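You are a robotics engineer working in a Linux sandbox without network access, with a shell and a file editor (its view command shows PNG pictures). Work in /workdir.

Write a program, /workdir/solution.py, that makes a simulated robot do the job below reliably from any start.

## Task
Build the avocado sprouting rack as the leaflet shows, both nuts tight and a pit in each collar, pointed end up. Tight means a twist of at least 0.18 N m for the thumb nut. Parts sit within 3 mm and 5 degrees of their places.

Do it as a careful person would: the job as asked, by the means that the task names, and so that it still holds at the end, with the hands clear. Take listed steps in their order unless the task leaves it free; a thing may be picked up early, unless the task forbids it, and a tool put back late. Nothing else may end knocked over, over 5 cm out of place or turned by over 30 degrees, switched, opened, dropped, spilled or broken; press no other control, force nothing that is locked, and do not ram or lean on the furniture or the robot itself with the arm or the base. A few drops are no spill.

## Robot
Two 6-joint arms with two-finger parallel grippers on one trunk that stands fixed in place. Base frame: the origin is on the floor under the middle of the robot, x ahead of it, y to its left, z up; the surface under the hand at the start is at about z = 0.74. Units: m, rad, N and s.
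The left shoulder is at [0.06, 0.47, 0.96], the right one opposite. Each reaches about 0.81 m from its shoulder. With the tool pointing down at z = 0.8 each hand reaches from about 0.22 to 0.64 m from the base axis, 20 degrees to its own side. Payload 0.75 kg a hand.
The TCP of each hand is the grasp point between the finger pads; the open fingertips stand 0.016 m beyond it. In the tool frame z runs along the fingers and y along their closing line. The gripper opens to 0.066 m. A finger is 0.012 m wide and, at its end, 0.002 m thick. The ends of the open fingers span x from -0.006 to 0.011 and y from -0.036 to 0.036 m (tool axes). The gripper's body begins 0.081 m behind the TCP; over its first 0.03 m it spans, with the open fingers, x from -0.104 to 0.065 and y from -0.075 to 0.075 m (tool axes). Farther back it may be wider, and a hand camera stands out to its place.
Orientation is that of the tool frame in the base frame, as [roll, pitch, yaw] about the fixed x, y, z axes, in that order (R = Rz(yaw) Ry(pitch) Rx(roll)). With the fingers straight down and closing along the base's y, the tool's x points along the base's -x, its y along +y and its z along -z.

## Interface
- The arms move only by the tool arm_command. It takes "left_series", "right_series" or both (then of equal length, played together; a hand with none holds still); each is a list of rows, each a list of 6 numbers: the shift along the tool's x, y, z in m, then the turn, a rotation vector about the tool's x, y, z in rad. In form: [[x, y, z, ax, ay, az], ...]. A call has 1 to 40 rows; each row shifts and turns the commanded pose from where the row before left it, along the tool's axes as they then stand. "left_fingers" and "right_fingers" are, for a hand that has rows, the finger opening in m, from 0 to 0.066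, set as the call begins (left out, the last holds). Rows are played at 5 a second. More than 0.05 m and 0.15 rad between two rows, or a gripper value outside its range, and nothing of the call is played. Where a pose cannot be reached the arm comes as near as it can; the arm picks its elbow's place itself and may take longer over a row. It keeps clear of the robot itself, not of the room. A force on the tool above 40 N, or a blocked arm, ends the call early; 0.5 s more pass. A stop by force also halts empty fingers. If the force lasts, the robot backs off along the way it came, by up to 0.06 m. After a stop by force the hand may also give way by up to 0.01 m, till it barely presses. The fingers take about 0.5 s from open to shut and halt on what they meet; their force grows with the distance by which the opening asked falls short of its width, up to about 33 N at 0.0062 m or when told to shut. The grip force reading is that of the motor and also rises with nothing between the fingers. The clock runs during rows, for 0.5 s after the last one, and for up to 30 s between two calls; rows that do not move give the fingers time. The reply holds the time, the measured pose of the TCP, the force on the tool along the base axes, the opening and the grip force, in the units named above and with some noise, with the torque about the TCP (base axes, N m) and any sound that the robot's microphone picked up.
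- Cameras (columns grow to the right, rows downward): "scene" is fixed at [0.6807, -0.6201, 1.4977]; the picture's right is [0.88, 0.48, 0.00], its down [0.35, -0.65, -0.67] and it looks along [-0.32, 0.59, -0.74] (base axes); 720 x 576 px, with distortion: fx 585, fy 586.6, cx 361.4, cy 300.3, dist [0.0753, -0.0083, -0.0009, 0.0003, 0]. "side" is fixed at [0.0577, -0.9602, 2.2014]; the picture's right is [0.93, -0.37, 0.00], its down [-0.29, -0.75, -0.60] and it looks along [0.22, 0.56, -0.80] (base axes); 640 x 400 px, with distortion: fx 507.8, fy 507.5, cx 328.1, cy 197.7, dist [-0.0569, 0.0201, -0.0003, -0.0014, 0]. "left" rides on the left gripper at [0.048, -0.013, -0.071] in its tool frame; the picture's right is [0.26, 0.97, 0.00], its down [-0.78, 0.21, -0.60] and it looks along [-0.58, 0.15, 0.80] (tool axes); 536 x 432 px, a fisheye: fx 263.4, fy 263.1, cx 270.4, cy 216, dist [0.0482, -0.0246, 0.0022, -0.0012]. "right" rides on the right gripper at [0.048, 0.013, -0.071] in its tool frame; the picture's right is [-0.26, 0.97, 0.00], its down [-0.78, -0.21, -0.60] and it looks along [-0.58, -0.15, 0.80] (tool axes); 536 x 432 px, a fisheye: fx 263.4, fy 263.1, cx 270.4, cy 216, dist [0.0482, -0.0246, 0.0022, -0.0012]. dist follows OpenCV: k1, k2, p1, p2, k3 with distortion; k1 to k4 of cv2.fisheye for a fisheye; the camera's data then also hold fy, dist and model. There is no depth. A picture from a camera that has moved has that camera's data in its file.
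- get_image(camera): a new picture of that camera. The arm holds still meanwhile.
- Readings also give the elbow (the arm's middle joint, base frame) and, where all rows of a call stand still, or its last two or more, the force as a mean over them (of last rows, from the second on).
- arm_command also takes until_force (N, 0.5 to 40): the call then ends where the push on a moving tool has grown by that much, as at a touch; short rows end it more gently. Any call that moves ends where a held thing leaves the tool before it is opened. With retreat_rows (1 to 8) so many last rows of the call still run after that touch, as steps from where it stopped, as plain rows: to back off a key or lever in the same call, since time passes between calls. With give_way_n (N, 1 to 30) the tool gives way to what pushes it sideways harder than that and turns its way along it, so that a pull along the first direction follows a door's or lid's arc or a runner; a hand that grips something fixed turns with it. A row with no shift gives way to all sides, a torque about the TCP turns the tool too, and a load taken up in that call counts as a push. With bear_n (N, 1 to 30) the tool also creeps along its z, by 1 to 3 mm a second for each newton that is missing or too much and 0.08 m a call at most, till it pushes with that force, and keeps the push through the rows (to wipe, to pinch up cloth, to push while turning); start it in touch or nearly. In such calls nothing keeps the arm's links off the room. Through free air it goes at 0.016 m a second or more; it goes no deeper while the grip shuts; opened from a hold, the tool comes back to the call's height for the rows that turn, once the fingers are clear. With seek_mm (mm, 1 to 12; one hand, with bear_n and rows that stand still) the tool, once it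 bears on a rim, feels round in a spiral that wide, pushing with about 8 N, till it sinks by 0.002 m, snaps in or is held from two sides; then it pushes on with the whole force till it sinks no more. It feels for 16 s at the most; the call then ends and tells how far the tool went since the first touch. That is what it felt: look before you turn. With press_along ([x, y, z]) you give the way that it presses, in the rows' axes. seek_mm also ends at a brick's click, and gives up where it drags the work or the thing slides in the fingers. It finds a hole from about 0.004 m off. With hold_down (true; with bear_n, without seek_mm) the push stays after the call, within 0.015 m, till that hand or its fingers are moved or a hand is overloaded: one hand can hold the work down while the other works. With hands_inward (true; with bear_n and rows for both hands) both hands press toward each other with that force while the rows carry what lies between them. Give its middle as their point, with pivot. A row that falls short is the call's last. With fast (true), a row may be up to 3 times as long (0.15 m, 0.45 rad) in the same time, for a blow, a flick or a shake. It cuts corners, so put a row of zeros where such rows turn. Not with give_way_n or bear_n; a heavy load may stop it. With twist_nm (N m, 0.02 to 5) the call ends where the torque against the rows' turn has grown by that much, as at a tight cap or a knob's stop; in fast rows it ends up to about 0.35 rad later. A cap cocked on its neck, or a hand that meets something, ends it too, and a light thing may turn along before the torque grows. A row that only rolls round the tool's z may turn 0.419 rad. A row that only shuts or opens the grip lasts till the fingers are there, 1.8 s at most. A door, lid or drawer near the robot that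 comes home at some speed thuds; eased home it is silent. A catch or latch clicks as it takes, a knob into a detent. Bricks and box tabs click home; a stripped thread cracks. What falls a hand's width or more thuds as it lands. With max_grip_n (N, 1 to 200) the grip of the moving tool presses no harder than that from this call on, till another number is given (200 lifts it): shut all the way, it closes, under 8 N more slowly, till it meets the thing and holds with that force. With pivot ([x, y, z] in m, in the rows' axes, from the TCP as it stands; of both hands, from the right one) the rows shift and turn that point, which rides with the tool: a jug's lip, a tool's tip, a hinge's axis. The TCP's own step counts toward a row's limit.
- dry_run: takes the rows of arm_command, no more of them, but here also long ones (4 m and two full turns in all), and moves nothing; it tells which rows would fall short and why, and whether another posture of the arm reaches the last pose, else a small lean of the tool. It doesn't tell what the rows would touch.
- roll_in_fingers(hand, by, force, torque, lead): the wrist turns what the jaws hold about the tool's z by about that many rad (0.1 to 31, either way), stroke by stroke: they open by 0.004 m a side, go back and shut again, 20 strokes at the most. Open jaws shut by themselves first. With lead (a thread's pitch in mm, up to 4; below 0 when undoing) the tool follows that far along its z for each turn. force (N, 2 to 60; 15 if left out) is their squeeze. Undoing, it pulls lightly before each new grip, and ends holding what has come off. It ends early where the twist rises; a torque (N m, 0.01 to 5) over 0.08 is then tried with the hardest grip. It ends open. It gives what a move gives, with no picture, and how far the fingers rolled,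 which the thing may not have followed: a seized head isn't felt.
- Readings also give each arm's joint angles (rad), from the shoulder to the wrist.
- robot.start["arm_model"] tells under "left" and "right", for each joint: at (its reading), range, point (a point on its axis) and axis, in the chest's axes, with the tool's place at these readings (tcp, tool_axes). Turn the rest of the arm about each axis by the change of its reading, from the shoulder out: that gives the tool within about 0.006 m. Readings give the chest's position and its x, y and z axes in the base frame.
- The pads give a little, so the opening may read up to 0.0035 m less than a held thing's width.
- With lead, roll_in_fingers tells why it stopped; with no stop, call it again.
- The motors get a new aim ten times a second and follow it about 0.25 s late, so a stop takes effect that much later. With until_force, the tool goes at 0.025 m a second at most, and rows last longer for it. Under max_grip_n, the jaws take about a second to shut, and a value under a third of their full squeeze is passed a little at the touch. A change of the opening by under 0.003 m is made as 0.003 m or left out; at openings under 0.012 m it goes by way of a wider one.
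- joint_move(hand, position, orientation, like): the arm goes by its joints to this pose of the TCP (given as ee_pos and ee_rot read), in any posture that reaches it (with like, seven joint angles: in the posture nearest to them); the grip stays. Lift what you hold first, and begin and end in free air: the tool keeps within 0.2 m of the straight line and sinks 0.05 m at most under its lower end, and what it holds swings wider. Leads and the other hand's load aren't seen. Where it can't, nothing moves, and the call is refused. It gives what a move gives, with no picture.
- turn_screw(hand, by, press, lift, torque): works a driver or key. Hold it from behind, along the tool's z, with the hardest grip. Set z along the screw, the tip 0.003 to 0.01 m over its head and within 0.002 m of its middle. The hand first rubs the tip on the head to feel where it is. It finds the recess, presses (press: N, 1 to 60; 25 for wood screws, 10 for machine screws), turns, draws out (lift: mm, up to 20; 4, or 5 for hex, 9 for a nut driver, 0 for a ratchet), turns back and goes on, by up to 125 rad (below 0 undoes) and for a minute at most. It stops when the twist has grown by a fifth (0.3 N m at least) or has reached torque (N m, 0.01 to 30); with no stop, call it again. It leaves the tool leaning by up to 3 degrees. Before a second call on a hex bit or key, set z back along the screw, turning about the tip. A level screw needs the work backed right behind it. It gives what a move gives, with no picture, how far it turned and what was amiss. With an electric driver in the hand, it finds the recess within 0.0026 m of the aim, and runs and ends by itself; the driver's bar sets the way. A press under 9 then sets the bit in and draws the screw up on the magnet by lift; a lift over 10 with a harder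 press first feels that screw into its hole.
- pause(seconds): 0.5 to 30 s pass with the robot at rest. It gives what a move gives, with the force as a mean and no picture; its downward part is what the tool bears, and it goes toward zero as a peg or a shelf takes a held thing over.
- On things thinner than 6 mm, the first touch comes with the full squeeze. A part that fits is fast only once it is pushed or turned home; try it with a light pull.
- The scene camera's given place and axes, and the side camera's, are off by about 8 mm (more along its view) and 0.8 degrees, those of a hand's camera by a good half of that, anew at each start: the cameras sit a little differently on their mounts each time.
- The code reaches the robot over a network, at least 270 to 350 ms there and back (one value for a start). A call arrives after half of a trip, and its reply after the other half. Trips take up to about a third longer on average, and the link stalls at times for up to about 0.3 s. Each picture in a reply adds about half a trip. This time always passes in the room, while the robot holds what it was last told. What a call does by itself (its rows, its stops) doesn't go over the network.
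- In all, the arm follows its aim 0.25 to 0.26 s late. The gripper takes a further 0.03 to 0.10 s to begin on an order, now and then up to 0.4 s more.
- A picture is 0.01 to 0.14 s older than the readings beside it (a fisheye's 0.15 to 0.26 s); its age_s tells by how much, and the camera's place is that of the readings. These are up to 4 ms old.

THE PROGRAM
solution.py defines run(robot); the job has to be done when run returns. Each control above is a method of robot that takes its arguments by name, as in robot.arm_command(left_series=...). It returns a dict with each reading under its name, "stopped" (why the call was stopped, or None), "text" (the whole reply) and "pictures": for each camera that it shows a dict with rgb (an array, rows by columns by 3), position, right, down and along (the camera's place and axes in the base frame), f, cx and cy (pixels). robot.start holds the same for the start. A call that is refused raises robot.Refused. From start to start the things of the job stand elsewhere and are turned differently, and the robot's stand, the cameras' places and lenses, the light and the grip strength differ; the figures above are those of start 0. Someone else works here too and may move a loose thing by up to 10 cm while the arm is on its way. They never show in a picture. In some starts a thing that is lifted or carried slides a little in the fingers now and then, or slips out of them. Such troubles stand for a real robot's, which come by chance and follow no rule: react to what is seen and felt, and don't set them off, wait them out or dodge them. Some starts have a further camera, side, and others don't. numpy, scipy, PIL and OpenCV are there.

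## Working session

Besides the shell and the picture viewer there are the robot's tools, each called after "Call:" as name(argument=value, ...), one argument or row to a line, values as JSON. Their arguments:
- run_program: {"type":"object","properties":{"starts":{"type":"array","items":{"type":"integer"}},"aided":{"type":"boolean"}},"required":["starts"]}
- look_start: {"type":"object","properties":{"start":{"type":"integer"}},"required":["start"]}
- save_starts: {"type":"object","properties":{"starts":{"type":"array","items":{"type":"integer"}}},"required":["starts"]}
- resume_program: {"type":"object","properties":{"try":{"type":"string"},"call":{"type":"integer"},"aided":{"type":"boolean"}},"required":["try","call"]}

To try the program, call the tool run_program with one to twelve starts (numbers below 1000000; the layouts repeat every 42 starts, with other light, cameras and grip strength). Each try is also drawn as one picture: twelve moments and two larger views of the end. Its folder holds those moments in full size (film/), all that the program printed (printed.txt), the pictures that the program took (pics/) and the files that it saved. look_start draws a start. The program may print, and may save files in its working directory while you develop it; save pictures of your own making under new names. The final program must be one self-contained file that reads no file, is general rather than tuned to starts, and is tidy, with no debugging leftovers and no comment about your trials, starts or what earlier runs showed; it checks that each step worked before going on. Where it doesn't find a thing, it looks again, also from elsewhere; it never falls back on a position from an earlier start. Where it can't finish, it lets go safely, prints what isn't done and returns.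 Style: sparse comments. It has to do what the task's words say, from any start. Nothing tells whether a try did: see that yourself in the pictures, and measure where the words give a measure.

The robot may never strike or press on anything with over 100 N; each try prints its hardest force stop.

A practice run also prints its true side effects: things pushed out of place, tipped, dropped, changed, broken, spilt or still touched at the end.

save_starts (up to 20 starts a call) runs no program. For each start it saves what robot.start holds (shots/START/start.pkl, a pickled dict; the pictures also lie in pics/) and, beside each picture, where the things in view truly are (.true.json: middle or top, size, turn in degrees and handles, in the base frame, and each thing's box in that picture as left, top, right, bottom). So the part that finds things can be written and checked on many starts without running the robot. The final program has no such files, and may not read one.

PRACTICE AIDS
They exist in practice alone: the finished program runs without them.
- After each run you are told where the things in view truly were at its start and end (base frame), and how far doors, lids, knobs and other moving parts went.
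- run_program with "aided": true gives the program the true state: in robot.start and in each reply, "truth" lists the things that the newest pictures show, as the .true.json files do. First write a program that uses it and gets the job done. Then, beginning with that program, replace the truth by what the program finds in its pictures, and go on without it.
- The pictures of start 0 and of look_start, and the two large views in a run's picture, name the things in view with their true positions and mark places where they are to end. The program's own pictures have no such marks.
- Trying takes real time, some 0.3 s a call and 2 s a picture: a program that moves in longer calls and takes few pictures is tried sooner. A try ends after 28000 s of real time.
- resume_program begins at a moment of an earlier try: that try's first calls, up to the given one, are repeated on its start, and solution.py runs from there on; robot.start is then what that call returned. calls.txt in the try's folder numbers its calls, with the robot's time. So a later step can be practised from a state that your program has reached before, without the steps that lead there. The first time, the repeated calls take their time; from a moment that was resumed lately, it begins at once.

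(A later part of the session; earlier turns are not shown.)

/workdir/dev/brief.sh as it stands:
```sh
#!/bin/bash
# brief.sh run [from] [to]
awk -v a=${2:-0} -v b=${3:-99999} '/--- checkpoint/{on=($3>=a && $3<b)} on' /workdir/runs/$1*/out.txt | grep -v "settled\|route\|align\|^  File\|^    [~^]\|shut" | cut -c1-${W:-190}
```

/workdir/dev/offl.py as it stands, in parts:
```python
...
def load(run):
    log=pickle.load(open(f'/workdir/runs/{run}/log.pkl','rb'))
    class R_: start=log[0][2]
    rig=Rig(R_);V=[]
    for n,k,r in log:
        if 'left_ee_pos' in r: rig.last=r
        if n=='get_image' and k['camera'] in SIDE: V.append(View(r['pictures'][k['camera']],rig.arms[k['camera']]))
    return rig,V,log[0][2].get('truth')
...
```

```bash
cd /workdir && cat runs/029_start7/printed.txt | head -40; W=170 dev/brief.sh 029_start7 | head -330
```

```text
Trouble: the pit does not go in.
Trouble: the pit does not go in.
The pit sits 2.4 mm and 5.8 degrees off: setting it anew.
--- checkpoint 68 t=155.4 real=194
pick post by right cost 4.2 tilt 0 heading -0
      fit#71 post 0.64/121/0.90 [1.9 0.7 -0.2] [0.2 -0.2 0.8]
  deliver post by right to [310.  -0. 742.] cost 4.1
      fit#82 post 0.57/141/0.44 [-0.0 1.9 0.8] [-1.4 -0.1 0.4]
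    sunk to -2: [-0.3  0.5 -0.6] 9.8 [0.3, 1.5, 9.0]
      fit#90 post 0.69/135/0.40 [-3.1 -0.1 -1.4] [0.0 -0.1 -0.5]
  placed off [-3.  -0.1 -1.4] [ 0.  -0.1 -0.5]
--- checkpoint 90 t=216.7 real=235
pick post by left cost 0.1 tilt 0 heading -86
      fit#93 post 0.73/129/0.37 [0.4 -2.5 -0.0] [0.2 0.1 0.2]
  deliver post by left to [431. 119. 749.] cost 0.0
      fit#107 base 0.70/419/0.78 [-0.0 0.0 0.0] [-0.0 -0.0 0.0] | post 0.63/219/0.58 [0.0 -0.1 1.7] [-0.0 -0.3 -0.2]
      fit#113 base 0.66/417/0.79 [-0.0 0.0 -0.0] [-0.0 -0.0 0.0] | post 0.65/216/0.59 [-0.0 0.1 0.0] [0.0 0.0 -0.0]
    sunk to 10: [ 0.4  0.1 11.7] 2.2 [0.6, -0.6, 1.5]
    sunk to 6: [ 0.4 -0.5  8.8] 2.2 [1.8, -0.4, 1.5]
    sunk to 4: [0.8 0.4 6. ] 2.3 [-0.5, 0.6, 1.6]
    sunk to -2: [0.7 0.1 0.9] 7.2 [-0.1, 0.5, 6.5]
      fit#128 base 0.65/400/0.80 [-0.0 0.1 -0.0] [-0.0 -0.0 -0.0] | post 0.65/177/0.54 [0.0 0.1 0.0] [0.3 0.0 0.1]
    gap [-0.6  0.6  1.6]
      fit#133 base 0.70/460/0.87 [-0.0 0.1 0.0] [-0.0 0.0 0.0] | post 0.63/274/0.63 [-1.0 0.4 0.7] [0.1 -0.3 0.5]
  placed off [-0.8  0.1  0.6] [ 0.1 -0.3  0.6]
--- checkpoint 133 t=295.2 real=308
pick post by right cost 0.0 tilt 0 heading 1
      fit#136 post 0.66/124/0.90 [1.4 1.0 -0.1] [0.2 -0.1 0.5]
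  deliver post by right to [ 456. -184.  749.] cost 0.0
      fit#146 base 0.62/477/0.76 [0.0 -0.0 0.0] [-0.0 -0.0 -0.0] | post 0.65/216/0.54 [0.7 0.1 1.5] [0.0 0.3 0.3]
      fit#151 base 0.60/472/0.72 [0.0 -0.0 0.0] [-0.0 0.0 -0.0] | post 0.66/211/0.57 [0.0 0.0 0.1] [-0.2 0.1 0.3]
    sunk to 10: [ 0.3  0.1 10.6] 1.0 [0.4, 0.9, 1.8]
    sunk to 6: [0.  0.  8.2] 0.6 [0.5, 1.7, 1.4]
    sunk to 4: [ 0.4 -0.1  5.7] -0.2 [-2.6, -1.6, 0.6]
    sunk to -2: [ 0.9 -0.1  1.9] 7.4 [-0.1, -0.6, 8.2]
      fit#159 base 0.60/451/0.69 [-0.0 0.0 0.0] [-0.0 -0.0 -0.0] | post 0.58/179/0.60 [-0.3 0.0 0.3] [0.2 -0.3 -0.3]
    gap [0.3 0.2 1.8]
      fit#164 base 0.65/456/0.76 [0.0 -0.1 0.0] [-0.0 -0.0 0.0] | post 0.61/273/0.65 [-0.6 -0.4 2.2] [0.3 -0.8 -0.9]
  placed off [0.1 0.1 2.3] [ 0.3 -0.8 -1.1]
--- checkpoint 164 t=360.7 real=365
pick rail by right cost 7.8 tilt 10 heading -18
      fit#167 rail 0.85/249/0.67 [1.3 0.9 0.6] [0.0 -0.1 0.0]
  deliver rail by right to [445. -31. 824.] cost 3.4
      fit#176 post 0.72/156/0.62 [1.3 -0.4 0.0] [0.3 -0.1 -0.3] | post 0.75/101/0.76 [0.8 -0.3 0.0] [0.1 0.1 0.0] | rail 0.76/471/0.83 [3.4 -0.1 0.3] [-0.0 -0.2 -1.0]
      fit#179 post 0.69/141/0.60 [0.2 -0.1 0.0] [0.1 0.2 -0.3] | post 0.82/90/0.74 [-0.0 -0.0 0.0] [0.0 0.1 -0.1] | rail 0.78/477/0.84 [0.0 -0.0 0.0] [0.0 0.0 0.0]
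    sunk to 16: [ 0.2  0.2 17.6] -0.8 [-0.4, -0.4, 0.1]
    sunk to 10: [0.  0.4 9.6] -1.6 [1.3, 1.3, -0.7]
    sunk to 6: [0.5 0.6 6.9] -0.8 [-0.9, -0.4, 0.1]
    sunk to 4: [-0.   0.1  5.1] -0.3 [-0.2, 0.2, 0.6]
    sunk to -2: [ 1.1  1.1 -0.1] 2.5 [0.4, 0.0, 3.4]
      fit#191 post 0.64/99/0.41 [0.2 0.2 -0.0] [0.2 0.0 0.2] | post 0.71/91/0.77 [0.2 0.1 -0.0] [-0.1 0.0 0.1] | rail 0.76/474/0.85 [0.0 0.0 -0.2] [-0.1 -0.1 -0.0]
    gap [-0.1  1.  -0.4  0.6  1.  -0.2]
      fit#196 post 0.68/100/0.45 [0.1 0.1 0.0] [0.0 -0.1 -0.4] | post 0.76/69/0.43 [-0.3 -0.2 -0.0] [0.4 -0.4 -0.1] | rail 0.78/481/0.86 [-0.7 0.6 -0.7] [0.1 -1.1 -0.0]
  placed off [-0.1  1.2 -0.2] [ 0.1 -1.2  0.1]
--- checkpoint 196 t=418.9 real=426
pick nut by right cost 4.2 tilt 40 heading -47
      fit#199 nut 0.69/118/0.91 [0.2 2.1 2.3] [0.6 0.3 0.7]
  deliver nut by right to [433. 120. 841.] cost 1.9
      fit#210 post 0.75/138/0.51 [-1.3 -0.7 0.1] [-0.3 -0.1 -0.2] | nut 0.73/138/0.66 [-0.2 -0.6 0.3] [-0.7 0.2 0.1]
      fit#214 post 0.69/168/0.58 [0.2 0.0 0.1] [0.2 -0.2 -0.5] | nut 0.76/138/0.68 [0.0 0.1 -0.1] [-0.2 0.1 0.2]
    sunk to -2: [0.4 0.6 1.4] 1.3 [0.2, -1.2, 1.4]
    sunk to -4: [1.  1.8 1.1] 2.4 [-0.6, -1.1, 2.5]
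      fit#220 post 0.81/146/0.67 [1.5 1.0 0.1] [0.1 -0.4 0.0] | nut 0.76/135/0.70 [-0.1 -0.2 0.0] [-1.0 0.4 0.1]
    gap [0.1 0.5 0.7]
      fit#225 post 0.80/119/0.67 [-0.4 -0.3 0.1] [-0.2 0.2 -0.4] | nut 0.67/201/0.78 [0.2 1.2 0.9] [-0.8 0.7 5.0]
  placed off [-0.1  0.5  1.1] [-0.8  0.7  5. ]
--- checkpoint 225 t=477.2 real=485
tighten by left tilt 0 arc 260
      fit#228 nut 0.64/95/0.74 [0.3 0.6 0.0] [-0.1 -0.2 -0.1]
    stroke False False [-0.02, -0.05, 0.05] [2.4, -2.3, -0.6] [ 0.7 -1.5  0.2]
      fit#236 nut 0.62/108/0.72 [-0.2 0.0 0.0] [-0.1 -0.0 0.0]
    height [ 1.2 -0.3 92.3]
    stroke False False [-0.05, -0.08, 0.02] [3.5, -3.6, -1.6] [-0.2 -2.2 -2.2]
      fit#241 nut 0.67/108/0.74 [0.0 -0.3 -0.0] [-0.3 -0.0 0.0]
    height [ 0.8 -0.3 91.5]
    stroke False False [-0.01, 0.01, 0.04] [3.2, -3.9, -1.6] [ 0.9 -1.6 -2.4]
      fit#246 nut 0.65/110/0.75 [0.0 -0.1 0.0] [-0.2 -0.1 -0.0]
    height [ 0.7 -0.3 90.8]
    stroke False False [0.0, 0.09, 0.06] [2.1, -3.5, 1.4] [ 1.  -2.2 -0.6]
      fit#254 nut 0.65/109/0.75 [-0.2 -0.1 0.0] [-0.2 0.0 0.0]
    height [ 0.6 -0.1 90.1]
    stroke False False [-0.01, 0.01, 0.02] [3.0, -2.8, -0.4] [ 1.  -2.  -2.2]
      fit#259 nut 0.59/110/0.75 [0.0 -0.0 0.0] [-0.0 -0.1 -0.1]
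    height [ 0.6 -0.1 89.4]
    stroke False False [-0.02, 0.07, 0.03] [2.5, -2.8, 0.7] [ 0.9 -2.1 -1.4]
      fit#265 nut 0.63/108/0.75 [-0.3 -0.2 0.0] [-0.1 -0.0 0.1]
    height [ 0.4  0.2 88.7]
    stroke False False [0.1, 0.04, 0.02] [2.9, -3.3, 1.0] [ 0.9 -1.   0.5]
      fit#273 nut 0.62/112/0.76 [-0.2 -0.1 -0.0] [-0.2 -0.1 0.1]
    height [ 0.3  0.4 88. ]
    stroke False False [-0.05, 0.04, 0.08] [2.9, -4.1, 1.4] [ 0.3 -1.7 -0.5]
      fit#280 nut 0.62/108/0.69 [-0.1 -0.0 0.0] [-0.2 -0.1 -0.0]
    height [ 0.2  0.5 87.2]
   [#282 arm_command] stopped in row 9 (left hand): the torque grew by the amount asked; the commanded pose is now the measured one ['stopped in row 9 (left hand): the to
    stroke True False [-0.02, 0.04, -0.1] [1.0, -2.0, -0.4] [ 0.9  1.1 -0.8]
      fit#285 nut 0.63/112/0.78 [-0.1 0.3 0.0] [0.0 0.2 0.0]
    height [ 0.5  0.6 87. ]
   [#289 arm_command] stopped in row 11 (left hand): the torque grew by the amount asked; the commanded pose is now the measured one ['stopped in row 11 (left hand): the 
    stroke True True [0.05, 0.13, -0.08] [0.4, -0.7, 0.3] [-0.2  0.8  0.5]
      fit#293 nut 0.63/218/0.69 [0.3 -0.8 1.1] [-0.3 -0.1 -0.1]
    height [-0.4  0.3 88.1]
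--- checkpoint 295 t=651.1 real=685
pick nut by right cost 0.0 tilt 0 heading 35
      fit#298 nut 0.70/95/0.31 [1.5 -0.1 -0.5] [-0.1 0.1 0.2]
  deliver nut by right to [ 458. -184.  842.] cost 0.0
      fit#309 post 0.81/130/0.60 [-0.2 0.6 -0.0] [-0.2 0.0 0.7] | nut 0.73/104/0.43 [0.2 0.1 2.2] [-1.0 1.9 -0.2]
      fit#313 post 0.83/121/0.64 [-0.0 -0.1 0.0] [0.0 -0.2 0.3] | nut 0.80/104/0.45 [0.0 -0.0 -0.0] [-0.4 -0.2 0.0]
    sunk to -2: [ 0.7 -0.2  1.9] 5.0 [-0.1, -0.4, 2.8]
    sunk to -4: [ 0.9 -0.   1.9] 8.8 [-0.5, -1.0, 6.6]
      fit#323 post 0.86/119/0.68 [0.5 -0.1 0.0] [-0.2 -0.3 0.4] | nut 0.81/108/0.47 [-0.4 -0.1 0.3] [-1.4 2.4 0.1]
    gap [-0.9 -0.1  1.6]
      fit#326 post 0.80/126/0.66 [-0.0 -0.8 0.1] [0.0 0.1 -0.4] | nut 0.76/117/0.51 [0.3 0.0 -0.4] [-0.9 1.0 0.1]
    sunk to -2: [ 0.9 -1.6  3.6] 6.1 [0.0, -1.9, 3.6]
      fit#338 post 0.77/135/0.71 [-0.7 0.7 -0.0] [0.2 -0.1 0.4] | nut 0.81/112/0.50 [-0.1 0.0 0.0] [-1.5 1.6 0.2]
    gap [ 0.5 -1.1  5.6]
      fit#341 post 0.75/144/0.68 [0.1 0.0 0.0] [-0.0 0.0 0.1] | nut 0.79/115/0.43 [-0.1 -0.0 0.1] [-0.1 0.1 -0.1]
    sunk to -2: [0.9 1.5 2.6] 2.6 [0.4, 0.0, 0.5]
    sunk to -4: [1.  1.5 1.5] 6.4 [-0.1, -0.8, 4.3]
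      fit#354 post 0.74/137/0.74 [-0.2 0.1 0.0] [-0.1 -0.0 -0.8] | nut 0.75/115/0.45 [0.1 -0.0 -0.2] [-1.4 1.3 0.0]
    gap [-0.2  0.1  1.2]
      fit#359 post 0.81/119/0.62 [-0.0 0.1 0.0] [0.0 -0.1 0.1] | nut 0.72/164/0.53 [-0.1 0.4 0.5] [0.4 1.8 -0.5]
  placed off [-0.3  0.6  0.8] [ 0.4  1.8 -0.5]
--- checkpoint 359 t=748.2 real=805
tighten by right tilt 0 arc 260
      fit#363 nut 0.65/95/0.88 [0.1 -0.2 0.1] [-0.1 -0.1 0.3]
    stroke False False [0.02, -0.12, 0.04] [4.4, 2.6, 0.1] [-2.1  0.1  0.1]
      fit#375 nut 0.61/105/0.82 [0.5 0.1 -0.0] [-0.2 -0.1 0.1]
    height [ 0.7  0.4 92.3]
    stroke False False [0.0, -0.03, 0.05] [3.9, 2.5, 0.4] [-1.7  0.6 -0.5]
      fit#383 nut 0.61/104/0.82 [0.1 0.1 -0.0] [-0.1 -0.1 -0.0]
    height [ 0.9  0.4 91.6]
    stroke False False [0.04, -0.13, 0.07] [2.9, 0.6, -1.3] [-0.6 -0.3  0.5]
      fit#390 nut 0.61/103/0.79 [0.0 -0.1 -0.0] [-0.0 -0.1 -0.1]
    height [ 0.9  0.3 90.8]
    stroke False False [0.09, -0.13, 0.02] [3.9, 2.0, -0.1] [-1.1  0.1 -0.4]
      fit#397 nut 0.63/105/0.78 [0.2 0.1 0.0] [-0.1 -0.0 -0.1]
    height [ 1.1  0.3 90.1]
    stroke False False [0.02, -0.09, 0.06] [3.9, 2.2, -0.4] [-0.7  0.5 -0.9]
      fit#403 nut 0.63/105/0.76 [0.1 -0.0 0.0] [-0.1 -0.2 -0.0]
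    height [ 1.2  0.3 89.4]
    stroke False False [0.01, -0.01, 0.03] [3.4, 3.1, 1.4] [-2.4  0.7  0.1]
      fit#410 nut 0.61/101/0.80 [-0.5 1.0 0.0] [-0.2 0.1 -0.0]
    height [ 0.7  1.3 88.7]
    stroke False False [0.02, -0.01, 0.06] [4.3, 2.3, 0.6] [-1.5 -0.4  1.1]
      fit#417 nut 0.62/105/0.78 [0.1 -0.5 0.0] [-0.1 -0.0 0.0]
    height [ 0.8  0.7 88. ]
    stroke False False [0.02, -0.05, 0.07] [3.5, 2.0, 1.4] [-0.7 -0.2  0.1]
      fit#425 nut 0.62/106/0.83 [-0.1 0.0 -0.0] [-0.1 0.1 0.0]
    height [ 0.7  0.8 87.2]
   [#429 arm_command] stopped in row 7 (right hand): the torque grew by the amount asked; the commanded pose is now the measured one ['stopped in row 7 (right hand): the 
    stroke True False [0.0, 0.01, -0.17] [-0.1, 0.0, -0.1] [ 1.4 -0.5  0.9]
      fit#432 nut 0.63/103/0.78 [-0.1 -0.8 -0.0] [-0.0 -0.1 -0.1]
    height [ 0.5  0.  87. ]
   [#435 arm_command] stopped in row 15 (right hand): the torque grew by the amount asked; the commanded pose is now the measured one ['stopped in row 15 (right hand): th
    stroke True True [0.09, -0.03, -0.11] [-1.2, -0.1, 0.6] [ 3.3  2.1 -0.9]
      fit#439 nut 0.67/207/0.86 [0.7 -0.3 1.2] [-0.1 -0.5 -0.1]
    height [ 1.3 -0.4 88.2]
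--- checkpoint 441 t=934.8 real=1036
pick vase by right cost 2.1 tilt 30 heading -10
      fit#443 vase 0.62/194/0.81 [0.3 0.2 0.7] [-0.1 -0.1 0.4]
  deliver vase by right to [435.  66. 758.] cost 1.3
      fit#454 base 0.63/226/0.81 [0.3 0.0 0.1] [0.0 -0.0 0.3] | rail 0.77/352/0.79 [0.1 0.1 -0.1] [-0.0 -0.0 0.0] | vase 0.63/313/0.79 [0.3 0.4 1.1] [0.4 -0.2 -0.4]
      fit#459 base 0.64/228/0.81 [0.1 -0.1 0.1] [0.0 -0.0 -0.1] | rail 0.74/342/0.79 [0.0 0.1 -0.0] [-0.0 0.0 -0.0] | vase 0.61/339/0.76 [-0.2 -0.1 0.5] [0.2 -0.2 0.1]
    sunk to 72: [ 0.2 -0.1 66.9] 1.3 [3.8, 6.6, -0.2]
    sunk to 66: [ 0.2  0.  65.2] 1.0 [1.8, 3.2, -0.5]
    sunk to 60: [ 0.2 -0.7 59.2] 1.0 [1.8, 3.8, -0.5]
    sunk to 6: [1.9 0.  7.5] 1.4 [0.0, 1.5, -0.1]
    sunk to -2: [2.1 0.9 2.3] 7.0 [-1.0, -1.2, 5.5]
      fit#469 base 0.62/242/0.80 [0.1 0.3 0.1] [0.0 0.0 -0.2] | rail 0.74/355/0.74 [0.0 0.0 -0.0] [-0.0 -0.0 0.0] | vase 0.53/287/0.68 [0.1 0.3 -0.1] [0.3 -0.2 0.5]
      fit#469 base 0.61/242/0.80 [-0.0 0.1 0.1] [0.0 -0.0 -0.0] | rail 0.74/355/0.74 [0.0 0.0 -0.0] [-0.0 -0.0 -0.0] | vase 0.53/289/0.69 [0.2 0.3 -0.2] [0.3 -0.1 0.1]
      fit#469 base 0.61/242/0.80 [-0.0 -0.0 0.0] [0.0 0.0 -0.0] | rail 0.74/357/0.74 [-0.0 -0.0 0.0] [-0.0 -0.0 -0.0] | vase 0.53/288/0.68 [0.2 0.3 -0.2] [0.3 -0.2 0.2]
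    gap [ 0.2 -0.8  3. ]
      fit#473 base 0.63/240/0.81 [0.1 -0.3 -0.0] [0.0 -0.0 0.0] | rail 0.74/364/0.73 [0.0 0.0 -0.1] [-0.0 -0.0 -0.0] | vase 0.57/285/0.72 [0.0 -0.1 -0.2] [-0.3 0.1 -0.2]
    sunk to -2: [1.2 1.5 1.3] 6.5 [-1.9, -2.3, 3.9]
      fit#479 base 0.62/236/0.81 [-0.1 -0.4 0.0] [-0.0 -0.0 -0.0] | rail 0.76/358/0.75 [0.0 -0.0 -0.0] [-0.0 -0.0 -0.0] | vase 0.53/276/0.76 [-0.0 -0.1 0.0] [-0.2 0.1 0.4
      fit#479 base 0.62/237/0.81 [0.0 0.1 -0.0] [0.0 0.0 -0.0] | rail 0.75/358/0.75 [0.0 0.0 -0.0] [-0.0 -0.0 0.0] | vase 0.53/278/0.76 [-0.1 -0.1 0.1] [-0.2 0.1 -0.1]
      fit#479 base 0.62/237/0.81 [-0.0 -0.0 0.1] [0.0 0.0 -0.0] | rail 0.75/359/0.75 [0.0 0.0 -0.0] [-0.0 -0.0 -0.0] | vase 0.56/275/0.76 [0.0 0.0 -0.2] [-0.3 0.2 -0.2]
    gap [-0.5  1.5  3.7]
      fit#483 base 0.64/248/0.80 [0.0 -0.0 -0.0] [0.0 -0.0 0.0] | rail 0.76/363/0.74 [0.0 0.0 -0.0] [-0.0 -0.0 -0.0] | vase 0.56/290/0.70 [-0.1 -0.0 0.0] [0.0 0.0 0.1]
      fit#483 base 0.64/248/0.80 [-0.0 -0.0 -0.0] [-0.0 -0.0 -0.0] | rail 0.75/364/0.75 [-0.0 -0.0 0.0] [-0.0 -0.0 -0.0] | vase 0.56/284/0.70 [-0.1 -0.0 0.2] [0.1 -0.1 -0
      fit#483 base 0.64/248/0.80 [-0.0 0.0 -0.0] [-0.0 -0.0 -0.0] | rail 0.75/365/0.75 [0.0 -0.0 -0.0] [-0.0 -0.0 -0.0] | vase 0.56/291/0.70 [-0.1 -0.0 0.2] [0.0 -0.0 0.0
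    sunk to -2: [1.1 1.2 3.8] 2.2 [1.0, 1.5, 0.1]
    sunk to -4: [1.3 1.4 1.5] 6.4 [1.6, 2.3, 4.3]
      fit#488 base 0.63/239/0.82 [-0.0 -0.2 0.0] [0.0 0.0 -0.0] | rail 0.73/356/0.73 [0.0 0.0 -0.0] [-0.0 -0.0 -0.0] | vase 0.54/266/0.70 [0.0 0.0 -0.2] [-0.2 0.2 -0.6]
      fit#488 base 0.60/240/0.82 [-0.0 0.4 0.0] [0.0 -0.0 -0.0] | rail 0.74/359/0.73 [0.0 0.0 -0.0] [-0.0 -0.0 0.0] | vase 0.55/269/0.70 [0.1 0.0 -0.2] [-0.2 0.2 0.2]
      fit#488 base 0.61/241/0.82 [0.0 -0.2 -0.0] [0.0 0.0 0.0] | rail 0.74/359/0.73 [0.0 -0.0 -0.0] [-0.0 -0.0 0.0] | vase 0.54/272/0.70 [0.1 0.1 -0.3] [-0.2 0.2 0.2]
    gap [0.4 1.7 1.2]
      fit#493 base 0.65/234/0.80 [-0.1 -0.2 0.1] [0.0 0.0 0.1] | rail 0.76/352/0.79 [0.1 0.0 -0.1] [-0.0 -0.0 0.0] | vase 0.57/313/0.65 [-0.1 1.0 0.1] [0.1 -0.6 -0.3]
  placed off [0.3 1.3 0.4] [ 0.1 -0.6 -0.5]
--- checkpoint 493 t=1021.9 real=1150
pick vase by right cost 0.8 tilt 20 heading 29
      fit#496 vase 0.60/206/0.72 [-0.1 0.5 -0.1] [-0.1 -0.1 0.1]
  deliver vase by right to [441.   2. 758.] cost 0.5
      fit#508 base 0.51/223/0.56 [0.7 0.4 -0.0] [-0.0 0.0 -0.2] | rail 0.73/307/0.81 [-0.0 0.1 -0.0] [-0.0 -0.0 -0.0] | vase 0.65/314/0.75 [0.4 0.1 1.3] [0.2 -0.3 -0.5]
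      fit#512 base 0.51/227/0.52 [-0.0 -0.2 -0.0] [-0.0 -0.0 -0.1] | rail 0.71/306/0.80 [-0.0 0.0 -0.1] [-0.0 0.0 0.1] | vase 0.62/309/0.73 [0.0 0.0 0.1] [0.1 -0.1 -0.1]
    sunk to 72: [-1.5 -2.5 70.1] 0.8 [0.4, 1.9, 0.0]
    sunk to 66: [-1.8 -2.4 63.4] -1.1 [-3.0, -4.0, -1.9]
    sunk to 60: [-1.5 -2.1 58.7] 1.8 [0.2, 0.9, 1.0]
    sunk to 6: [-2.  -1.2  5. ] 3.6 [0.3, 1.8, 2.8]
    sunk to -2: [-1.3 -1.1  1. ] 5.2 [-0.8, -0.3, 4.4]
      fit#520 base 0.49/223/0.52 [0.1 0.7 -0.0] [0.0 -0.0 0.0] | rail 0.78/311/0.49 [0.0 -0.0 0.0] [-0.0 -0.0 -0.0] | vase 0.62/217/0.55 [1.0 1.5 0.1] [2.1 -1.5 -0.4]
    gap [0.5 1.6 0.9]
      fit#525 base 0.51/224/0.55 [-0.3 -0.0 -0.0] [-0.0 0.0 0.1] | rail 0.74/330/0.71 [-0.0 0.0 -0.0] [-0.0 -0.0 0.0] | vase 0.59/294/0.63 [0.0 0.4 -0.1] [0.0 -0.6 -0.5]
  placed off [0.3 0.6 0.2] [ 0.  -0.6 -0.6]
--- checkpoint 525 t=1085.7 real=1224
pick vase by right cost 0.2 tilt 10 heading 10
      fit#528 vase 0.66/212/0.79 [0.3 0.6 0.6] [-0.1 -0.0 0.5]
  deliver vase by right to [447. -64. 758.] cost 0.1
      fit#540 base 0.60/277/0.77 [-0.1 -1.0 -0.1] [-0.0 -0.0 0.1] | rail 0.68/356/0.83 [-0.1 -0.5 0.1] [-0.0 0.0 -0.1] | vase 0.53/318/0.76 [0.1 -0.3 0.4] [0.0 -0.2 -0.1]
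      fit#540 base 0.63/278/0.77 [0.1 0.0 -0.1] [0.0 -0.0 -0.0] | rail 0.70/355/0.83 [0.0 0.0 0.0] [0.0 0.0 0.0] | vase 0.40/320/0.76 [0.8 0.6 -0.4] [-0.8 0.5 0.1]
      fit#540 base 0.63/276/0.77 [0.0 -0.0 -0.1] [0.0 -0.0 0.0] | rail 0.70/354/0.83 [-0.0 -0.1 -0.0] [0.0 -0.0 -0.0] | vase 0.42/321/0.76 [0.7 0.5 -0.4] [-0.7 0.6 -0.3]
      fit#543 base 0.62/286/0.77 [-0.0 -0.9 -0.1] [0.0 -0.0 0.0] | rail 0.71/343/0.84 [0.0 -0.1 0.1] [-0.0 0.0 -0.1] | vase 0.54/317/0.73 [-0.4 -0.2 0.1] [-0.2 0.1 -0.3]
      fit#543 base 0.62/283/0.77 [0.0 -0.0 -0.0] [-0.0 -0.0 -0.0] | rail 0.71/344/0.84 [-0.0 -0.1 0.1] [0.0 0.0 -0.0] | vase 0.55/318/0.73 [-0.4 -0.2 0.2] [-0.1 0.1 -0.6]
      fit#543 base 0.64/280/0.77 [0.1 -0.0 -0.0] [-0.0 -0.0 -0.0] | rail 0.71/339/0.84 [-0.1 0.0 -0.0] [0.0 0.0 0.0] | vase 0.47/324/0.73 [0.2 0.3 -0.6] [-1.1 1.0 -0.1]
    sunk to 72: [ 0.6  0.1 74. ] 3.1 [0.9, 0.2, 0.5]
    sunk to 66: [ 0.3 -0.  66.7] 2.8 [1.4, 0.4, 0.2]
    sunk to 60: [ 0.1 -0.3 60.2] 3.0 [0.2, 0.9, 0.4]
    sunk to 6: [-0.2 -0.3  9.2] 2.8 [0.4, 0.2, 0.2]
    sunk to -2: [-0.2 -0.2  1.3] 3.8 [1.2, 1.2, 1.2]
    sunk to -4: [0.5 0.4 1.1] 5.1 [-2.7, -3.0, 2.5]
      fit#560 base 0.61/291/0.76 [0.1 1.4 0.0] [-0.0 -0.0 0.0] | rail 0.75/369/0.85 [0.0 -0.1 -0.0] [0.0 -0.0 -0.0] | vase 0.57/251/0.70 [0.9 0.6 -0.2] [0.8 -0.9 0.0]
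    gap [ 0.4 -0.1  0.4]
      fit#565 base 0.59/285/0.73 [-0.3 -0.4 -0.0] [0.0 -0.0 0.0] | rail 0.73/357/0.86 [0.0 -0.0 -0.0] [0.0 -0.0 -0.0] | vase 0.62/330/0.67 [-0.4 -0.6 0.5] [-0.1 -0.7 1.5]
  placed off [ 0.1 -0.3  0.3] [-0.1 -0.7  1.4]
--- checkpoint 565 t=1163.5 real=1319
pick vase by right cost 0.0 tilt 0 heading 3
      fit#568 vase 0.68/227/0.84 [0.1 0.5 0.7] [-0.1 0.0 -0.2]
  deliver vase by right to [ 452. -130.  758.] cost 0.0
      fit#578 base 0.71/278/0.58 [0.7 0.2 -0.0] [-0.0 -0.0 -0.3] | rail 0.69/341/0.75 [0.1 -0.0 0.0] [0.0 -0.0 0.0] | vase 0.51/324/0.73 [0.7 0.3 0.5] [0.1 -0.1 -0.1]
      fit#578 base 0.71/278/0.58 [0.0 0.0 0.0] [-0.0 -0.0 -0.0] | rail 0.68/341/0.75 [-0.1 0.1 0.0] [0.0 -0.0 -0.1] | vase 0.51/325/0.73 [0.7 0.3 0.5] [0.1 -0.1 -0.1]
      fit#578 base 0.71/278/0.58 [0.0 0.0 -0.0] [-0.0 -0.0 0.0] | rail 0.69/340/0.75 [0.0 -0.1 0.0] [0.0 -0.0 0.0] | vase 0.51/323/0.73 [0.7 0.3 0.5] [0.1 -0.1 -0.5]
      fit#581 base 0.71/283/0.60 [-0.0 -0.3 -0.0] [-0.0 -0.0 -0.2] | rail 0.70/328/0.74 [0.0 -0.0 0.0] [0.0 -0.0 -0.2] | vase 0.52/323/0.72 [-0.0 0.0 -0.0] [0.0 -0.0 -0.4
      fit#581 base 0.72/281/0.60 [0.0 0.0 -0.0] [-0.0 -0.0 -0.0] | rail 0.70/328/0.74 [0.0 -0.0 -0.0] [0.0 -0.0 0.0] | vase 0.52/324/0.72 [0.0 0.0 -0.1] [-0.0 -0.0 -0.1]
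      fit#581 base 0.71/283/0.60 [-0.0 0.0 -0.0] [-0.0 -0.0 -0.0] | rail 0.70/328/0.74 [-0.0 -0.0 -0.0] [0.0 -0.0 -0.0] | vase 0.52/324/0.72 [0.0 0.0 -0.1] [0.0 -0.0 -0.3
    sunk to 72: [ 0.7 -0.1 72.2] 2.5 [-0.3, 1.5, 1.2]
    sunk to 66: [ 0.8 -0.2 66.7] 1.1 [1.0, 0.5, -0.2]
    sunk to 60: [ 0.6 -0.3 59.6] 2.3 [0.7, 0.4, 1.0]
    sunk to 6: [ 1.5 -0.1  6.4] 1.5 [-0.3, 1.1, 0.2]
    sunk to -2: [1.8 0.5 0.8] 9.7 [0.4, 1.8, 8.4]
      fit#595 base 0.64/270/0.51 [-0.5 0.4 -0.0] [0.0 -0.0 0.2] | rail 0.70/312/0.69 [0.0 -0.0 -0.0] [0.0 -0.0 -0.0] | vase 0.62/259/0.65 [-0.5 -0.2 0.3] [0.0 0.6 0.0]
    gap [-0.2 -0.1  1.3]
      fit#600 base 0.69/240/0.52 [0.4 0.1 -0.0] [-0.0 -0.0 -0.1] | rail 0.66/305/0.72 [0.3 -0.0 -0.0] [0.0 0.0 -0.1] | vase 0.61/346/0.74 [0.2 0.0 1.0] [-0.3 -0.6 -0.2]
  placed off [ 1.2 -0.5  0.4] [-0.3 -0.6 -0.2]
--- checkpoint 600 t=1234.1 real=1398
pick yellow by left cost 0.2 tilt 10 heading -30
      fit#603 yellow 0.61/215/0.91 [-0.3 -0.1 1.0] [-0.1 -0.2 -0.1]
  deliver yellow by left to [434.  69. 860.] cost 0.1
      fit#617 vase 0.54/233/0.51 [0.5 1.0 0.0] [0.2 -0.1 -0.1] | yellow 0.65/341/0.77 [0.9 -0.7 0.4] [-0.6 0.5 0.1]
      fit#621 vase 0.55/137/0.51 [0.7 -1.4 0.1] [-0.6 -0.3 0.0] | yellow 0.59/340/0.68 [0.1 -0.1 -0.3] [0.5 0.0 -0.2]
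    sunk to -2: [ 0.7 -0.2  0.1] 5.8 [0.0, -0.3, 5.4]
      fit#626 vase 0.66/49/0.51 [-0.3 0.1 -0.0] [-0.2 -0.3 0.1] | yellow 0.62/324/0.70 [-0.3 0.2 0.5] [0.3 0.2 -0.5]
    gap [0.9 0.1 0.9]
      fit#631 vase 0.80/33/0.40 [-0.1 -0.2 -0.0] [-0.1 -0.1 -0.0] | yellow 0.64/360/0.84 [0.5 -0.1 1.0] [0.6 -0.3 -1.2]
  placed off [0.8 0.2 1.1] [ 0.7 -0.3 -1.1]
--- checkpoint 631 t=1292.6 real=1450
pick blue by left cost 0.8 tilt 20 heading -104
      fit#634 blue 0.64/211/0.89 [-0.7 0.4 1.7] [0.2 -0.1 -0.1]
  deliver blue by left to [441.   1. 860.] cost 0.4
      fit#647 vase 0.52/229/0.44 [0.5 -0.8 0.1] [0.1 -0.1 -0.2] | blue 0.63/363/0.82 [0.6 -0.6 -0.3] [-0.8 -0.1 -0.1]
      fit#650 vase 0.54/123/0.42 [0.2 -0.1 0.0] [-0.1 -0.1 0.1] | blue 0.61/359/0.84 [-0.0 0.0 -0.1] [-0.0 0.3 0.2]
    sunk to -2: [ 0.8 -0.9  0.1] 9.8 [2.3, -1.1, 8.4]
      fit#658 vase 0.72/50/0.38 [0.0 -0.7 -0.0] [-0.1 -0.1 0.3] | blue 0.66/345/0.76 [-0.3 0.3 0.4] [1.0 0.6 0.0]
    gap [-0.4  0.1  1.3]
      fit#663 vase 0.63/48/0.36 [-0.1 0.8 -0.0] [-0.1 -0.1 -0.0] | blue 0.65/374/0.81 [-1.1 1.2 0.9] [0.0 -0.6 2.6]
  placed off [-0.9  0.   1. ] [ 0.  -0.6  2.6]
--- checkpoint 663 t=1357.3 real=1519
pick white by left cost 1.9 tilt 30 heading -45
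      fit#666 white 0.55/210/0.96 [0.1 -0.5 1.2] [0.0 0.1 -0.2]
  deliver white by left to [446. -65. 860.] cost 1.0
      fit#676 vase 0.52/290/0.47 [-0.4 0.0 0.0] [0.1 -0.1 -0.2] | white 0.65/334/0.84 [0.8 -0.9 0.4] [-0.6 0.4 -0.2]
      fit#680 vase 0.57/193/0.47 [0.4 -0.3 0.1] [-0.3 -0.4 -0.2] | white 0.67/334/0.77 [-0.0 0.0 -0.0] [-0.0 -0.0 -0.1]
    sunk to -2: [ 3.1 -2.1  0.3] 8.4 [0.5, -1.1, 8.1]
      fit#684 vase 0.73/76/0.49 [0.7 0.0 -0.0] [0.1 0.4 0.3] | white 0.69/314/0.79 [-0.8 0.7 0.7] [1.2 1.3 0.1]
    gap [ 0.5 -0.9  3.1]
      fit#688 vase 0.55/111/0.45 [1.0 -0.1 0.2] [-0.2 0.5 -0.4] | white 0.68/321/0.80 [0.6 -0.5 -0.5] [0.5 0.1 -0.0]
    sunk to -2: [ 0.6 -0.8  0.6] 0.9 [2.9, -4.1, 0.3]
    sunk to -4: [ 0.6 -0.8  0.5] 1.9 [3.2, -5.2, 1.3]
      fit#693 vase 0.59/58/0.59 [0.1 0.0 -0.0] [-0.2 0.0 -0.3] | white 0.68/314/0.86 [-0.3 0.3 0.2] [0.4 0.2 -0.0]
    gap [-1.2 -0.   0.9]
      fit#698 vase 0.56/46/0.36 [-0.5 0.3 -0.0] [0.3 0.0 0.2] | white 0.68/377/0.93 [-1.9 0.6 1.3] [0.3 -0.2 2.4]
  placed off [-1.4  0.   0.5] [ 0.3 -0.2  2.3]
--- checkpoint 698 t=1419.3 real=1610
pick red by left cost 4.4 tilt 0 heading -31
      fit#701 red 0.71/219/0.89 [0.2 -0.1 2.1] [-0.1 0.0 0.2]
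  deliver red by left to [318.  27. 742.] cost 4.4
      fit#710 red 0.65/212/0.42 [0.2 0.2 1.0] [-0.1 0.6 -0.3]
    sunk to -2: [ 1.2 -0.   0.3] 9.1 [0.4, 1.0, 8.9]
      fit#717 red 0.69/215/0.70 [-0.2 0.9 0.6] [0.0 -0.6 -0.3]
  placed off [-0.1  0.9  0.6] [ 0.  -0.6 -0.3]
--- checkpoint 717 t=1460.9 real=1642
pick red by right cost 0.3 tilt 10 heading 65
      fit#720 red 0.62/219/0.87 [-0.7 0.7 0.0] [0.1 -0.0 0.1]
  deliver red by right to [ 453. -130.  861.] cost 0.1
      fit#730 vase 0.56/194/0.49 [-0.3 -0.3 0.1] [-0.0 0.1 0.0] | red 0.57/333/0.60 [1.9 2.2 -0.1] [0.8 -0.1 0.1]
      fit#734 vase 0.47/78/0.38 [0.0 0.3 0.1] [-0.0 -0.3 0.1] | red 0.62/328/0.60 [-0.4 -0.2 0.8] [0.3 0.5 -0.4]
    sunk to -2: [1.7 1.1 2.1] 4.4 [0.1, -0.2, 5.1]
    sunk to -4: [2.4 2.1 1.8] 8.3 [0.3, 1.4, 9.0]
      fit#740 vase 0.63/30/0.39 [-0.1 0.3 -0.0] [0.0 0.1 -0.0] | red 0.58/300/0.62 [-0.1 -0.1 0.1] [-1.0 0.9 -0.1]
    gap [0.7 1.5 1.6]
      fit#745 vase 0.93/9/0.11 [0.2 -0.0 0.0] [0.0 -0.1 -0.0] | red 0.64/346/0.73 [-1.1 -0.0 1.8] [0.3 -0.7 -1.1]
  placed off [-0.4 -0.1  1.4] [ 0.3 -0.7 -1.2]
--- checkpoint 745 t=1519.6 real=1713
pick pit by left cost 4.6 tilt 20 heading 33
      fit#748 pit 0.78/89/0.88 [2.3 0.2 0.9] [0.2 -0.2 -0.7]
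  deliver pit by left to [440.   3. 866.] cost 4.0
      fit#759 blue 0.50/328/0.81 [-0.4 -0.4 0.2] [-0.2 -0.6 0.1] | pit 0.79/125/0.75 [0.8 -0.4 0.9] [1.2 1.7 -0.3]
      fit#763 blue 0.59/230/0.81 [0.5 0.4 0.2] [-0.2 0.3 -0.3] | pit 0.61/110/0.73 [0.1 0.1 0.0] [0.6 -0.1 0.1]
    sunk to -0: [1.2 0.1 2.9] 3.3 [-0.7, 0.2, 0.9]
    sunk to -2: [0.3 0.  1.4] 5.7 [-0.4, 0.8, 3.3]
      fit#774 blue 0.58/221/0.81 [0.5 -0.3 0.1] [-0.2 0.3 -0.1] | pit 0.60/104/0.75 [-0.2 -0.1 -0.1] [0.1 2.2 -0.3]
    gap [-1.8  0.2  1.8]
      fit#778 blue 0.63/237/0.83 [0.5 0.1 0.2] [-0.2 0.1 0.1] | pit 0.69/113/0.74 [0.1 0.1 0.0] [-0.2 -1.6 0.0]
    sunk to -0: [ 0.  -0.7  3.8] 1.0 [0.2, -1.2, 1.0]
    sunk to -2: [-0.1 -0.6  1.4] 1.8 [1.1, -0.5, 1.8]
      fit#787 blue 0.60/220/0.84 [0.2 0.2 0.2] [-0.1 0.2 0.1] | pit 0.64/105/0.72 [-0.4 0.0 0.2] [-0.1 0.5 -0.0]
    gap [-1.1  0.3  1.6]
      fit#791 blue 0.61/243/0.82 [-0.3 0.0 0.1] [0.1 0.1 0.3] | pit 0.66/113/0.73 [0.1 0.1 0.0] [0.0 -1.1 -0.3]
    sunk to -0: [ 0.2 -1.1  1.4] 2.9 [1.4, -1.5, 1.8]
    sunk to -2: [ 0.5 -0.4  0.9] 6.6 [-2.0, 1.4, 5.5]
      fit#801 blue 0.60/220/0.84 [1.2 -2.2 0.1] [-0.1 0.2 0.2] | pit 0.63/102/0.72 [-0.3 0.0 0.0] [-0.5 0.3 -0.1]
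    gap [-0.7 -0.   1.5]
      fit#807 blue 0.64/243/0.82 [-1.1 1.0 0.1] [0.0 -0.2 0.3] | pit 0.64/119/0.78 [0.1 0.0 0.0] [0.1 -1.4 0.0]
    sunk to -0: [ 0.4 -0.2  1.6] 0.0 [-1.1, 1.3, 0.1]
    sunk to -2: [ 0.7 -0.6  1.2] 0.2 [-0.6, 0.4, 0.3]
      fit#819 blue 0.62/222/0.82 [0.5 0.1 0.1] [-0.0 0.3 0.2] | pit 0.67/101/0.73 [-0.2 -0.1 -0.1] [-0.1 1.2 -0.1]
    gap [-0.8  0.3  1.5]
      fit#823 blue 0.63/235/0.83 [-0.4 0.1 0.1] [-0.0 -0.1 0.1] | pit 0.62/108/0.74 [0.1 0.1 0.2] [-0.6 -1.0 -0.3]
    sunk to -0: [ 1.  -0.7  2.8] -0.6 [-0.6, 0.2, -0.4]
    sunk to -2: [ 1.  -0.8  1.1] 1.4 [0.8, -1.8, 1.6]
      fit#836 blue 0.64/230/0.84 [0.8 -0.9 0.0] [0.1 -0.1 0.5] | pit 0.68/107/0.75 [0.1 -0.1 -0.1] [-0.0 -0.7 0.0]
    gap [ 0.8 -1.5  3.1]
      fit#840 blue 0.64/257/0.74 [-0.8 0.8 0.0] [-0.1 -0.2 -0.0] | pit 0.69/122/0.76 [0.0 -0.0 -0.2] [0.1 0.9 0.2]
    sunk to -0: [ 0.7 -0.3  2. ] 1.9 [1.0, 1.5, 1.1]
```

```bash
cd /workdir && cat dev/fake.py; cat dev/offl.py; python3 - <<'E'
import json,glob
for s in range(20):
    T={}
    for f in glob.glob(f'/workdir/shots/{s}/pics/*.true.json'):
        for t in json.load(open(f))['things']: T[t['name']]=t
    b,r=T['slate rack base'],T['walnut rail']
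    print(s,b['centre'][:2],b['yaw'],r['centre'][:2],r['yaw'])
E
```

```text
"""kinematic dry run of the whole job on truth layouts"""
from offl import *
import sol,json
from colstat import SH
KIND={'slate':'base','walnut':'rail','rack':'post','glass':'vase','avocado':'pit'}
class Fake:
    Refused=Exception
    def __init__(s,start): s.start=start;s.last=dict(start);s.n=0;s.rows=0;s.pose={h:tool_reading(start,h) for h in SIDE}
    def arm_command(s,**k):
        s.n+=1;r=s.last=dict(s.last)
        for h in SIDE:
            if h+'_series' not in k: continue
            a=s.job.arms[h];s.rows+=len(k[h+'_series']);q=a.order+a.sag(a.order)-np.clip(a.lead,-FRICTION,FRICTION)*0;T=forward(h,q)
            if (abs(q[[0,3,5]])>3).any() or q[1]>1.215 or q[2]<.3 or not .08<q[4]<2.15: say('LIMIT',q)
            r[h+'_ee_pos']=T.p;r[h+'_ee_rot']=Rotation.from_matrix(T.R).as_euler('xyz');g=SIDE[h];r[h+'_joint angles']=[g*q[0],q[1],0,q[2],g*q[3],q[4],g*q[5]]
            if h+'_fingers' in k: r[h+'_grip_width']=k[h+'_fingers'] or s.job.width
        r['stopped']=None;r['left_torque']=r['right_torque']=[0,0,0]
        if 'twist_nm' in k:
            s.tw=getattr(s,'tw',0)+1
            if s.tw%3!=1: r['stopped']='torque grew'
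        return r
class Dry(Job):
    def look(s,arm): v=View.__new__(View);v.q=arm.q;return v
    def grip(s,arm,thing,hold,force): s.width=span(thing.shape,hold);Job.grip(s,arm,thing,hold,force)
    def recover(s,t): raise SystemError
def setup(n):
    rng=np.random.default_rng(n);jit=n>=20;n%=20
    st=pickle.load(open(f'/workdir/shots/{n}/start.pkl','rb'));R=Fake(st);J=R.job=Dry(R);S=J.scene
    for t in json.load(open(f'/workdir/shots/{n}/pics/000_scene.true.json'))['things']+sum((json.load(open(f'/workdir/shots/{n}/pics/000_{c}.true.json'))['things'] for c in SIDE),[]):
        k=t['name'].split()[0];k=KIND.get(k,k)
        if k in SH and all(norm(u.pose.p[:2]-t['centre'][:2])>.01 for u in S.things): S.things.append(Thing(k,SH[k],upright([*t['centre'][:2],t['foot_top_z'][0]],t['yaw']*DEG)))
    for t in S.of('post'): S.things.append(Thing('nut',NUT,upright([*(t.pose@[0,-.07,0])[:2],.744])))
    if jit:
        b,r=S.of('base')[0],S.of('rail')[0];d=np.r_[rng.uniform(-.01,.02),rng.uniform(-.02,.02),0]
        for k in range(99):
            B=Pose(b.pose.p+d,rot_z(rng.uniform(-102,-80)*DEG));Rr=Pose(r.pose.p+d+np.r_[rng.uniform(-.015,.015),rng.uniform(-.02,.02),0],rot_z(rng.uniform(-108,-75)*DEG))
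            if BASE.distance(B.inv@(Rr@RAIL.hull)).min()>.02: b.pose,r.pose=B,Rr;break
        for t in S.things:
            if t not in (b,r): t.pose=t.pose.shifted(d*[.5,1,1])
    a,b=(p.pose for p in S.of('post'));S.things.append(Thing('holder',HOLDER,upright((a.p+b.p)/2,np.arctan2(*(b.p-a.p)[1::-1]))))
    base=S.of('base')[0].pose;G=grid(*BENCH,TABLE);edge=min(base.p[0]-.15,.32)
    S.bare=np.maximum(np.minimum(G[...,0]-edge,.17-abs(G[...,1]-base.p[1])),0)
    S.fit=lambda roots,v:[t.__dict__.update(seen=100,support=1) for t in roots];S.lost=[];S.align=lambda v:v
    for a in J.arms.values(): a.move(tool_pose([*a.pose.p[:2],1.02],0));J.park(a)
    return J,R
def one(n):
    sol.FRICTION[:]=1e-6
    J,R=setup(n);sol.DEV.out=open(f'/workdir/tmp/dry{n}.txt','w');t=time.time();miss={k:n-len(J.scene.of(k)) for k,n in PARTS.items() if n!=len(J.scene.of(k))}
    try: J.build();res='ok'
    except SystemError as e: res='FAIL'
    L=open(f'/workdir/tmp/dry{n}.txt').read().split('\n')
    return f'{n} {miss or ""} {res} {time.time()-t:.0f}s calls {R.n} rows {R.rows} minslack {min(int(l.split()[5]) for l in L if "route" in l)} '+' '.join('{}{}:{}/{}'.format(w[1][:2],w[3][0].upper(),w[7],w[5]) for w in (l.split() for l in L if l.startswith('pick')))+' '+' | '.join(l.replace('tighten by ','') for l in L if l.startswith(('tighten','TROUBLE','LIMIT')))
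if __name__=='__main__':
    from multiprocessing import Pool
    for r in Pool(2).imap(one,list(map(int,sys.argv[1:])) or range(20)): print(r,flush=True)
from sol import *
import pickle,time,sys
from util import mont,dots
np.set_printoptions(precision=2,suppress=True,linewidth=180)
def load(run):
    log=pickle.load(open(f'/workdir/runs/{run}/log.pkl','rb'))
    class R_: start=log[0][2]
    rig=Rig(R_);V=[]
    for n,k,r in log:
        if 'left_ee_pos' in r: rig.last=r
        if n=='get_image' and k['camera'] in SIDE: V.append(View(r['pictures'][k['camera']],rig.arms[k['camera']]))
    return rig,V,log[0][2].get('truth')
def crude_masks(V):
    for h in SIDE:
        W=[v for v in V if v.hand==h and v.width>.064]
        m=(np.percentile([v.rgb.max(2) for v in W[:16]],85,axis=0)>60).astype(np.uint8)
        for v in W: v.free=cv2.erode(m,np.ones((5,5),np.uint8))
def calibrated(run):
    rig,V,truth=load(run)
    S=[v for h in SIDE for v in [v for v in V if v.hand==h and v.width>.064][:16]]
    c=Calibration(S,{h:a.errors for h,a in rig.arms.items()})
    for v in V:
        if v not in S: v.pose=rig.arms[v.hand].errors.camera(v.q);v.mask(rig.arms[v.hand].errors.mount)
    return rig,V,truth,c
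def unview(d):
    v=View.__new__(View);v.__dict__.update(d);v.pose=Pose(*d['pose']);v.rgb=np.float32(v.rgb);v.blocked=Thing('hand',gripper(66),Pose([0,0,5]));return v
0 [0.409, -0.024] -93.0 [0.563, -0.025] -79.0
1 [0.412, -0.085] -91.0 [0.561, -0.089] -90.0
2 [0.478, 0.067] -88.0 [0.613, 0.096] -91.0
3 [0.494, -0.083] -91.0 [0.641, -0.097] -80.0
4 [0.482, -0.028] -95.0 [0.603, -0.033] -87.0
5 [0.402, 0.019] -88.0 [0.522, 0.017] -91.0
6 [0.4, 0.014] -100.0 [0.533, 0.036] -95.0
7 [0.449, -0.036] -85.0 [0.613, -0.029] -108.0
8 [0.504, -0.128] -87.0 [0.655, -0.138] -94.0
9 [0.45, -0.033] -86.0 [0.57, -0.02] -90.0
10 [0.415, -0.021] -102.0 [0.548, -0.035] -93.0
11 [0.46, -0.079] -83.0 [0.598, -0.054] -80.0
12 [0.458, -0.134] -97.0 [0.596, -0.133] -92.0
13 [0.397, -0.017] -89.0 [0.548, -0.021] -93.0
14 [0.503, -0.03] -88.0 [0.604, -0.046] -87.0
15 [0.552, -0.088] -86.0 [0.649, -0.09] -90.0
16 [0.487, -0.072] -86.0 [0.607, -0.076] -96.0
17 [0.46, 0.03] -82.0 [0.603, 0.034] -85.0
18 [0.386, 0.029] -90.0 [0.551, 0.022] -90.0
19 [0.502, -0.113] -92.0 [0.642, -0.111] -98.0
```

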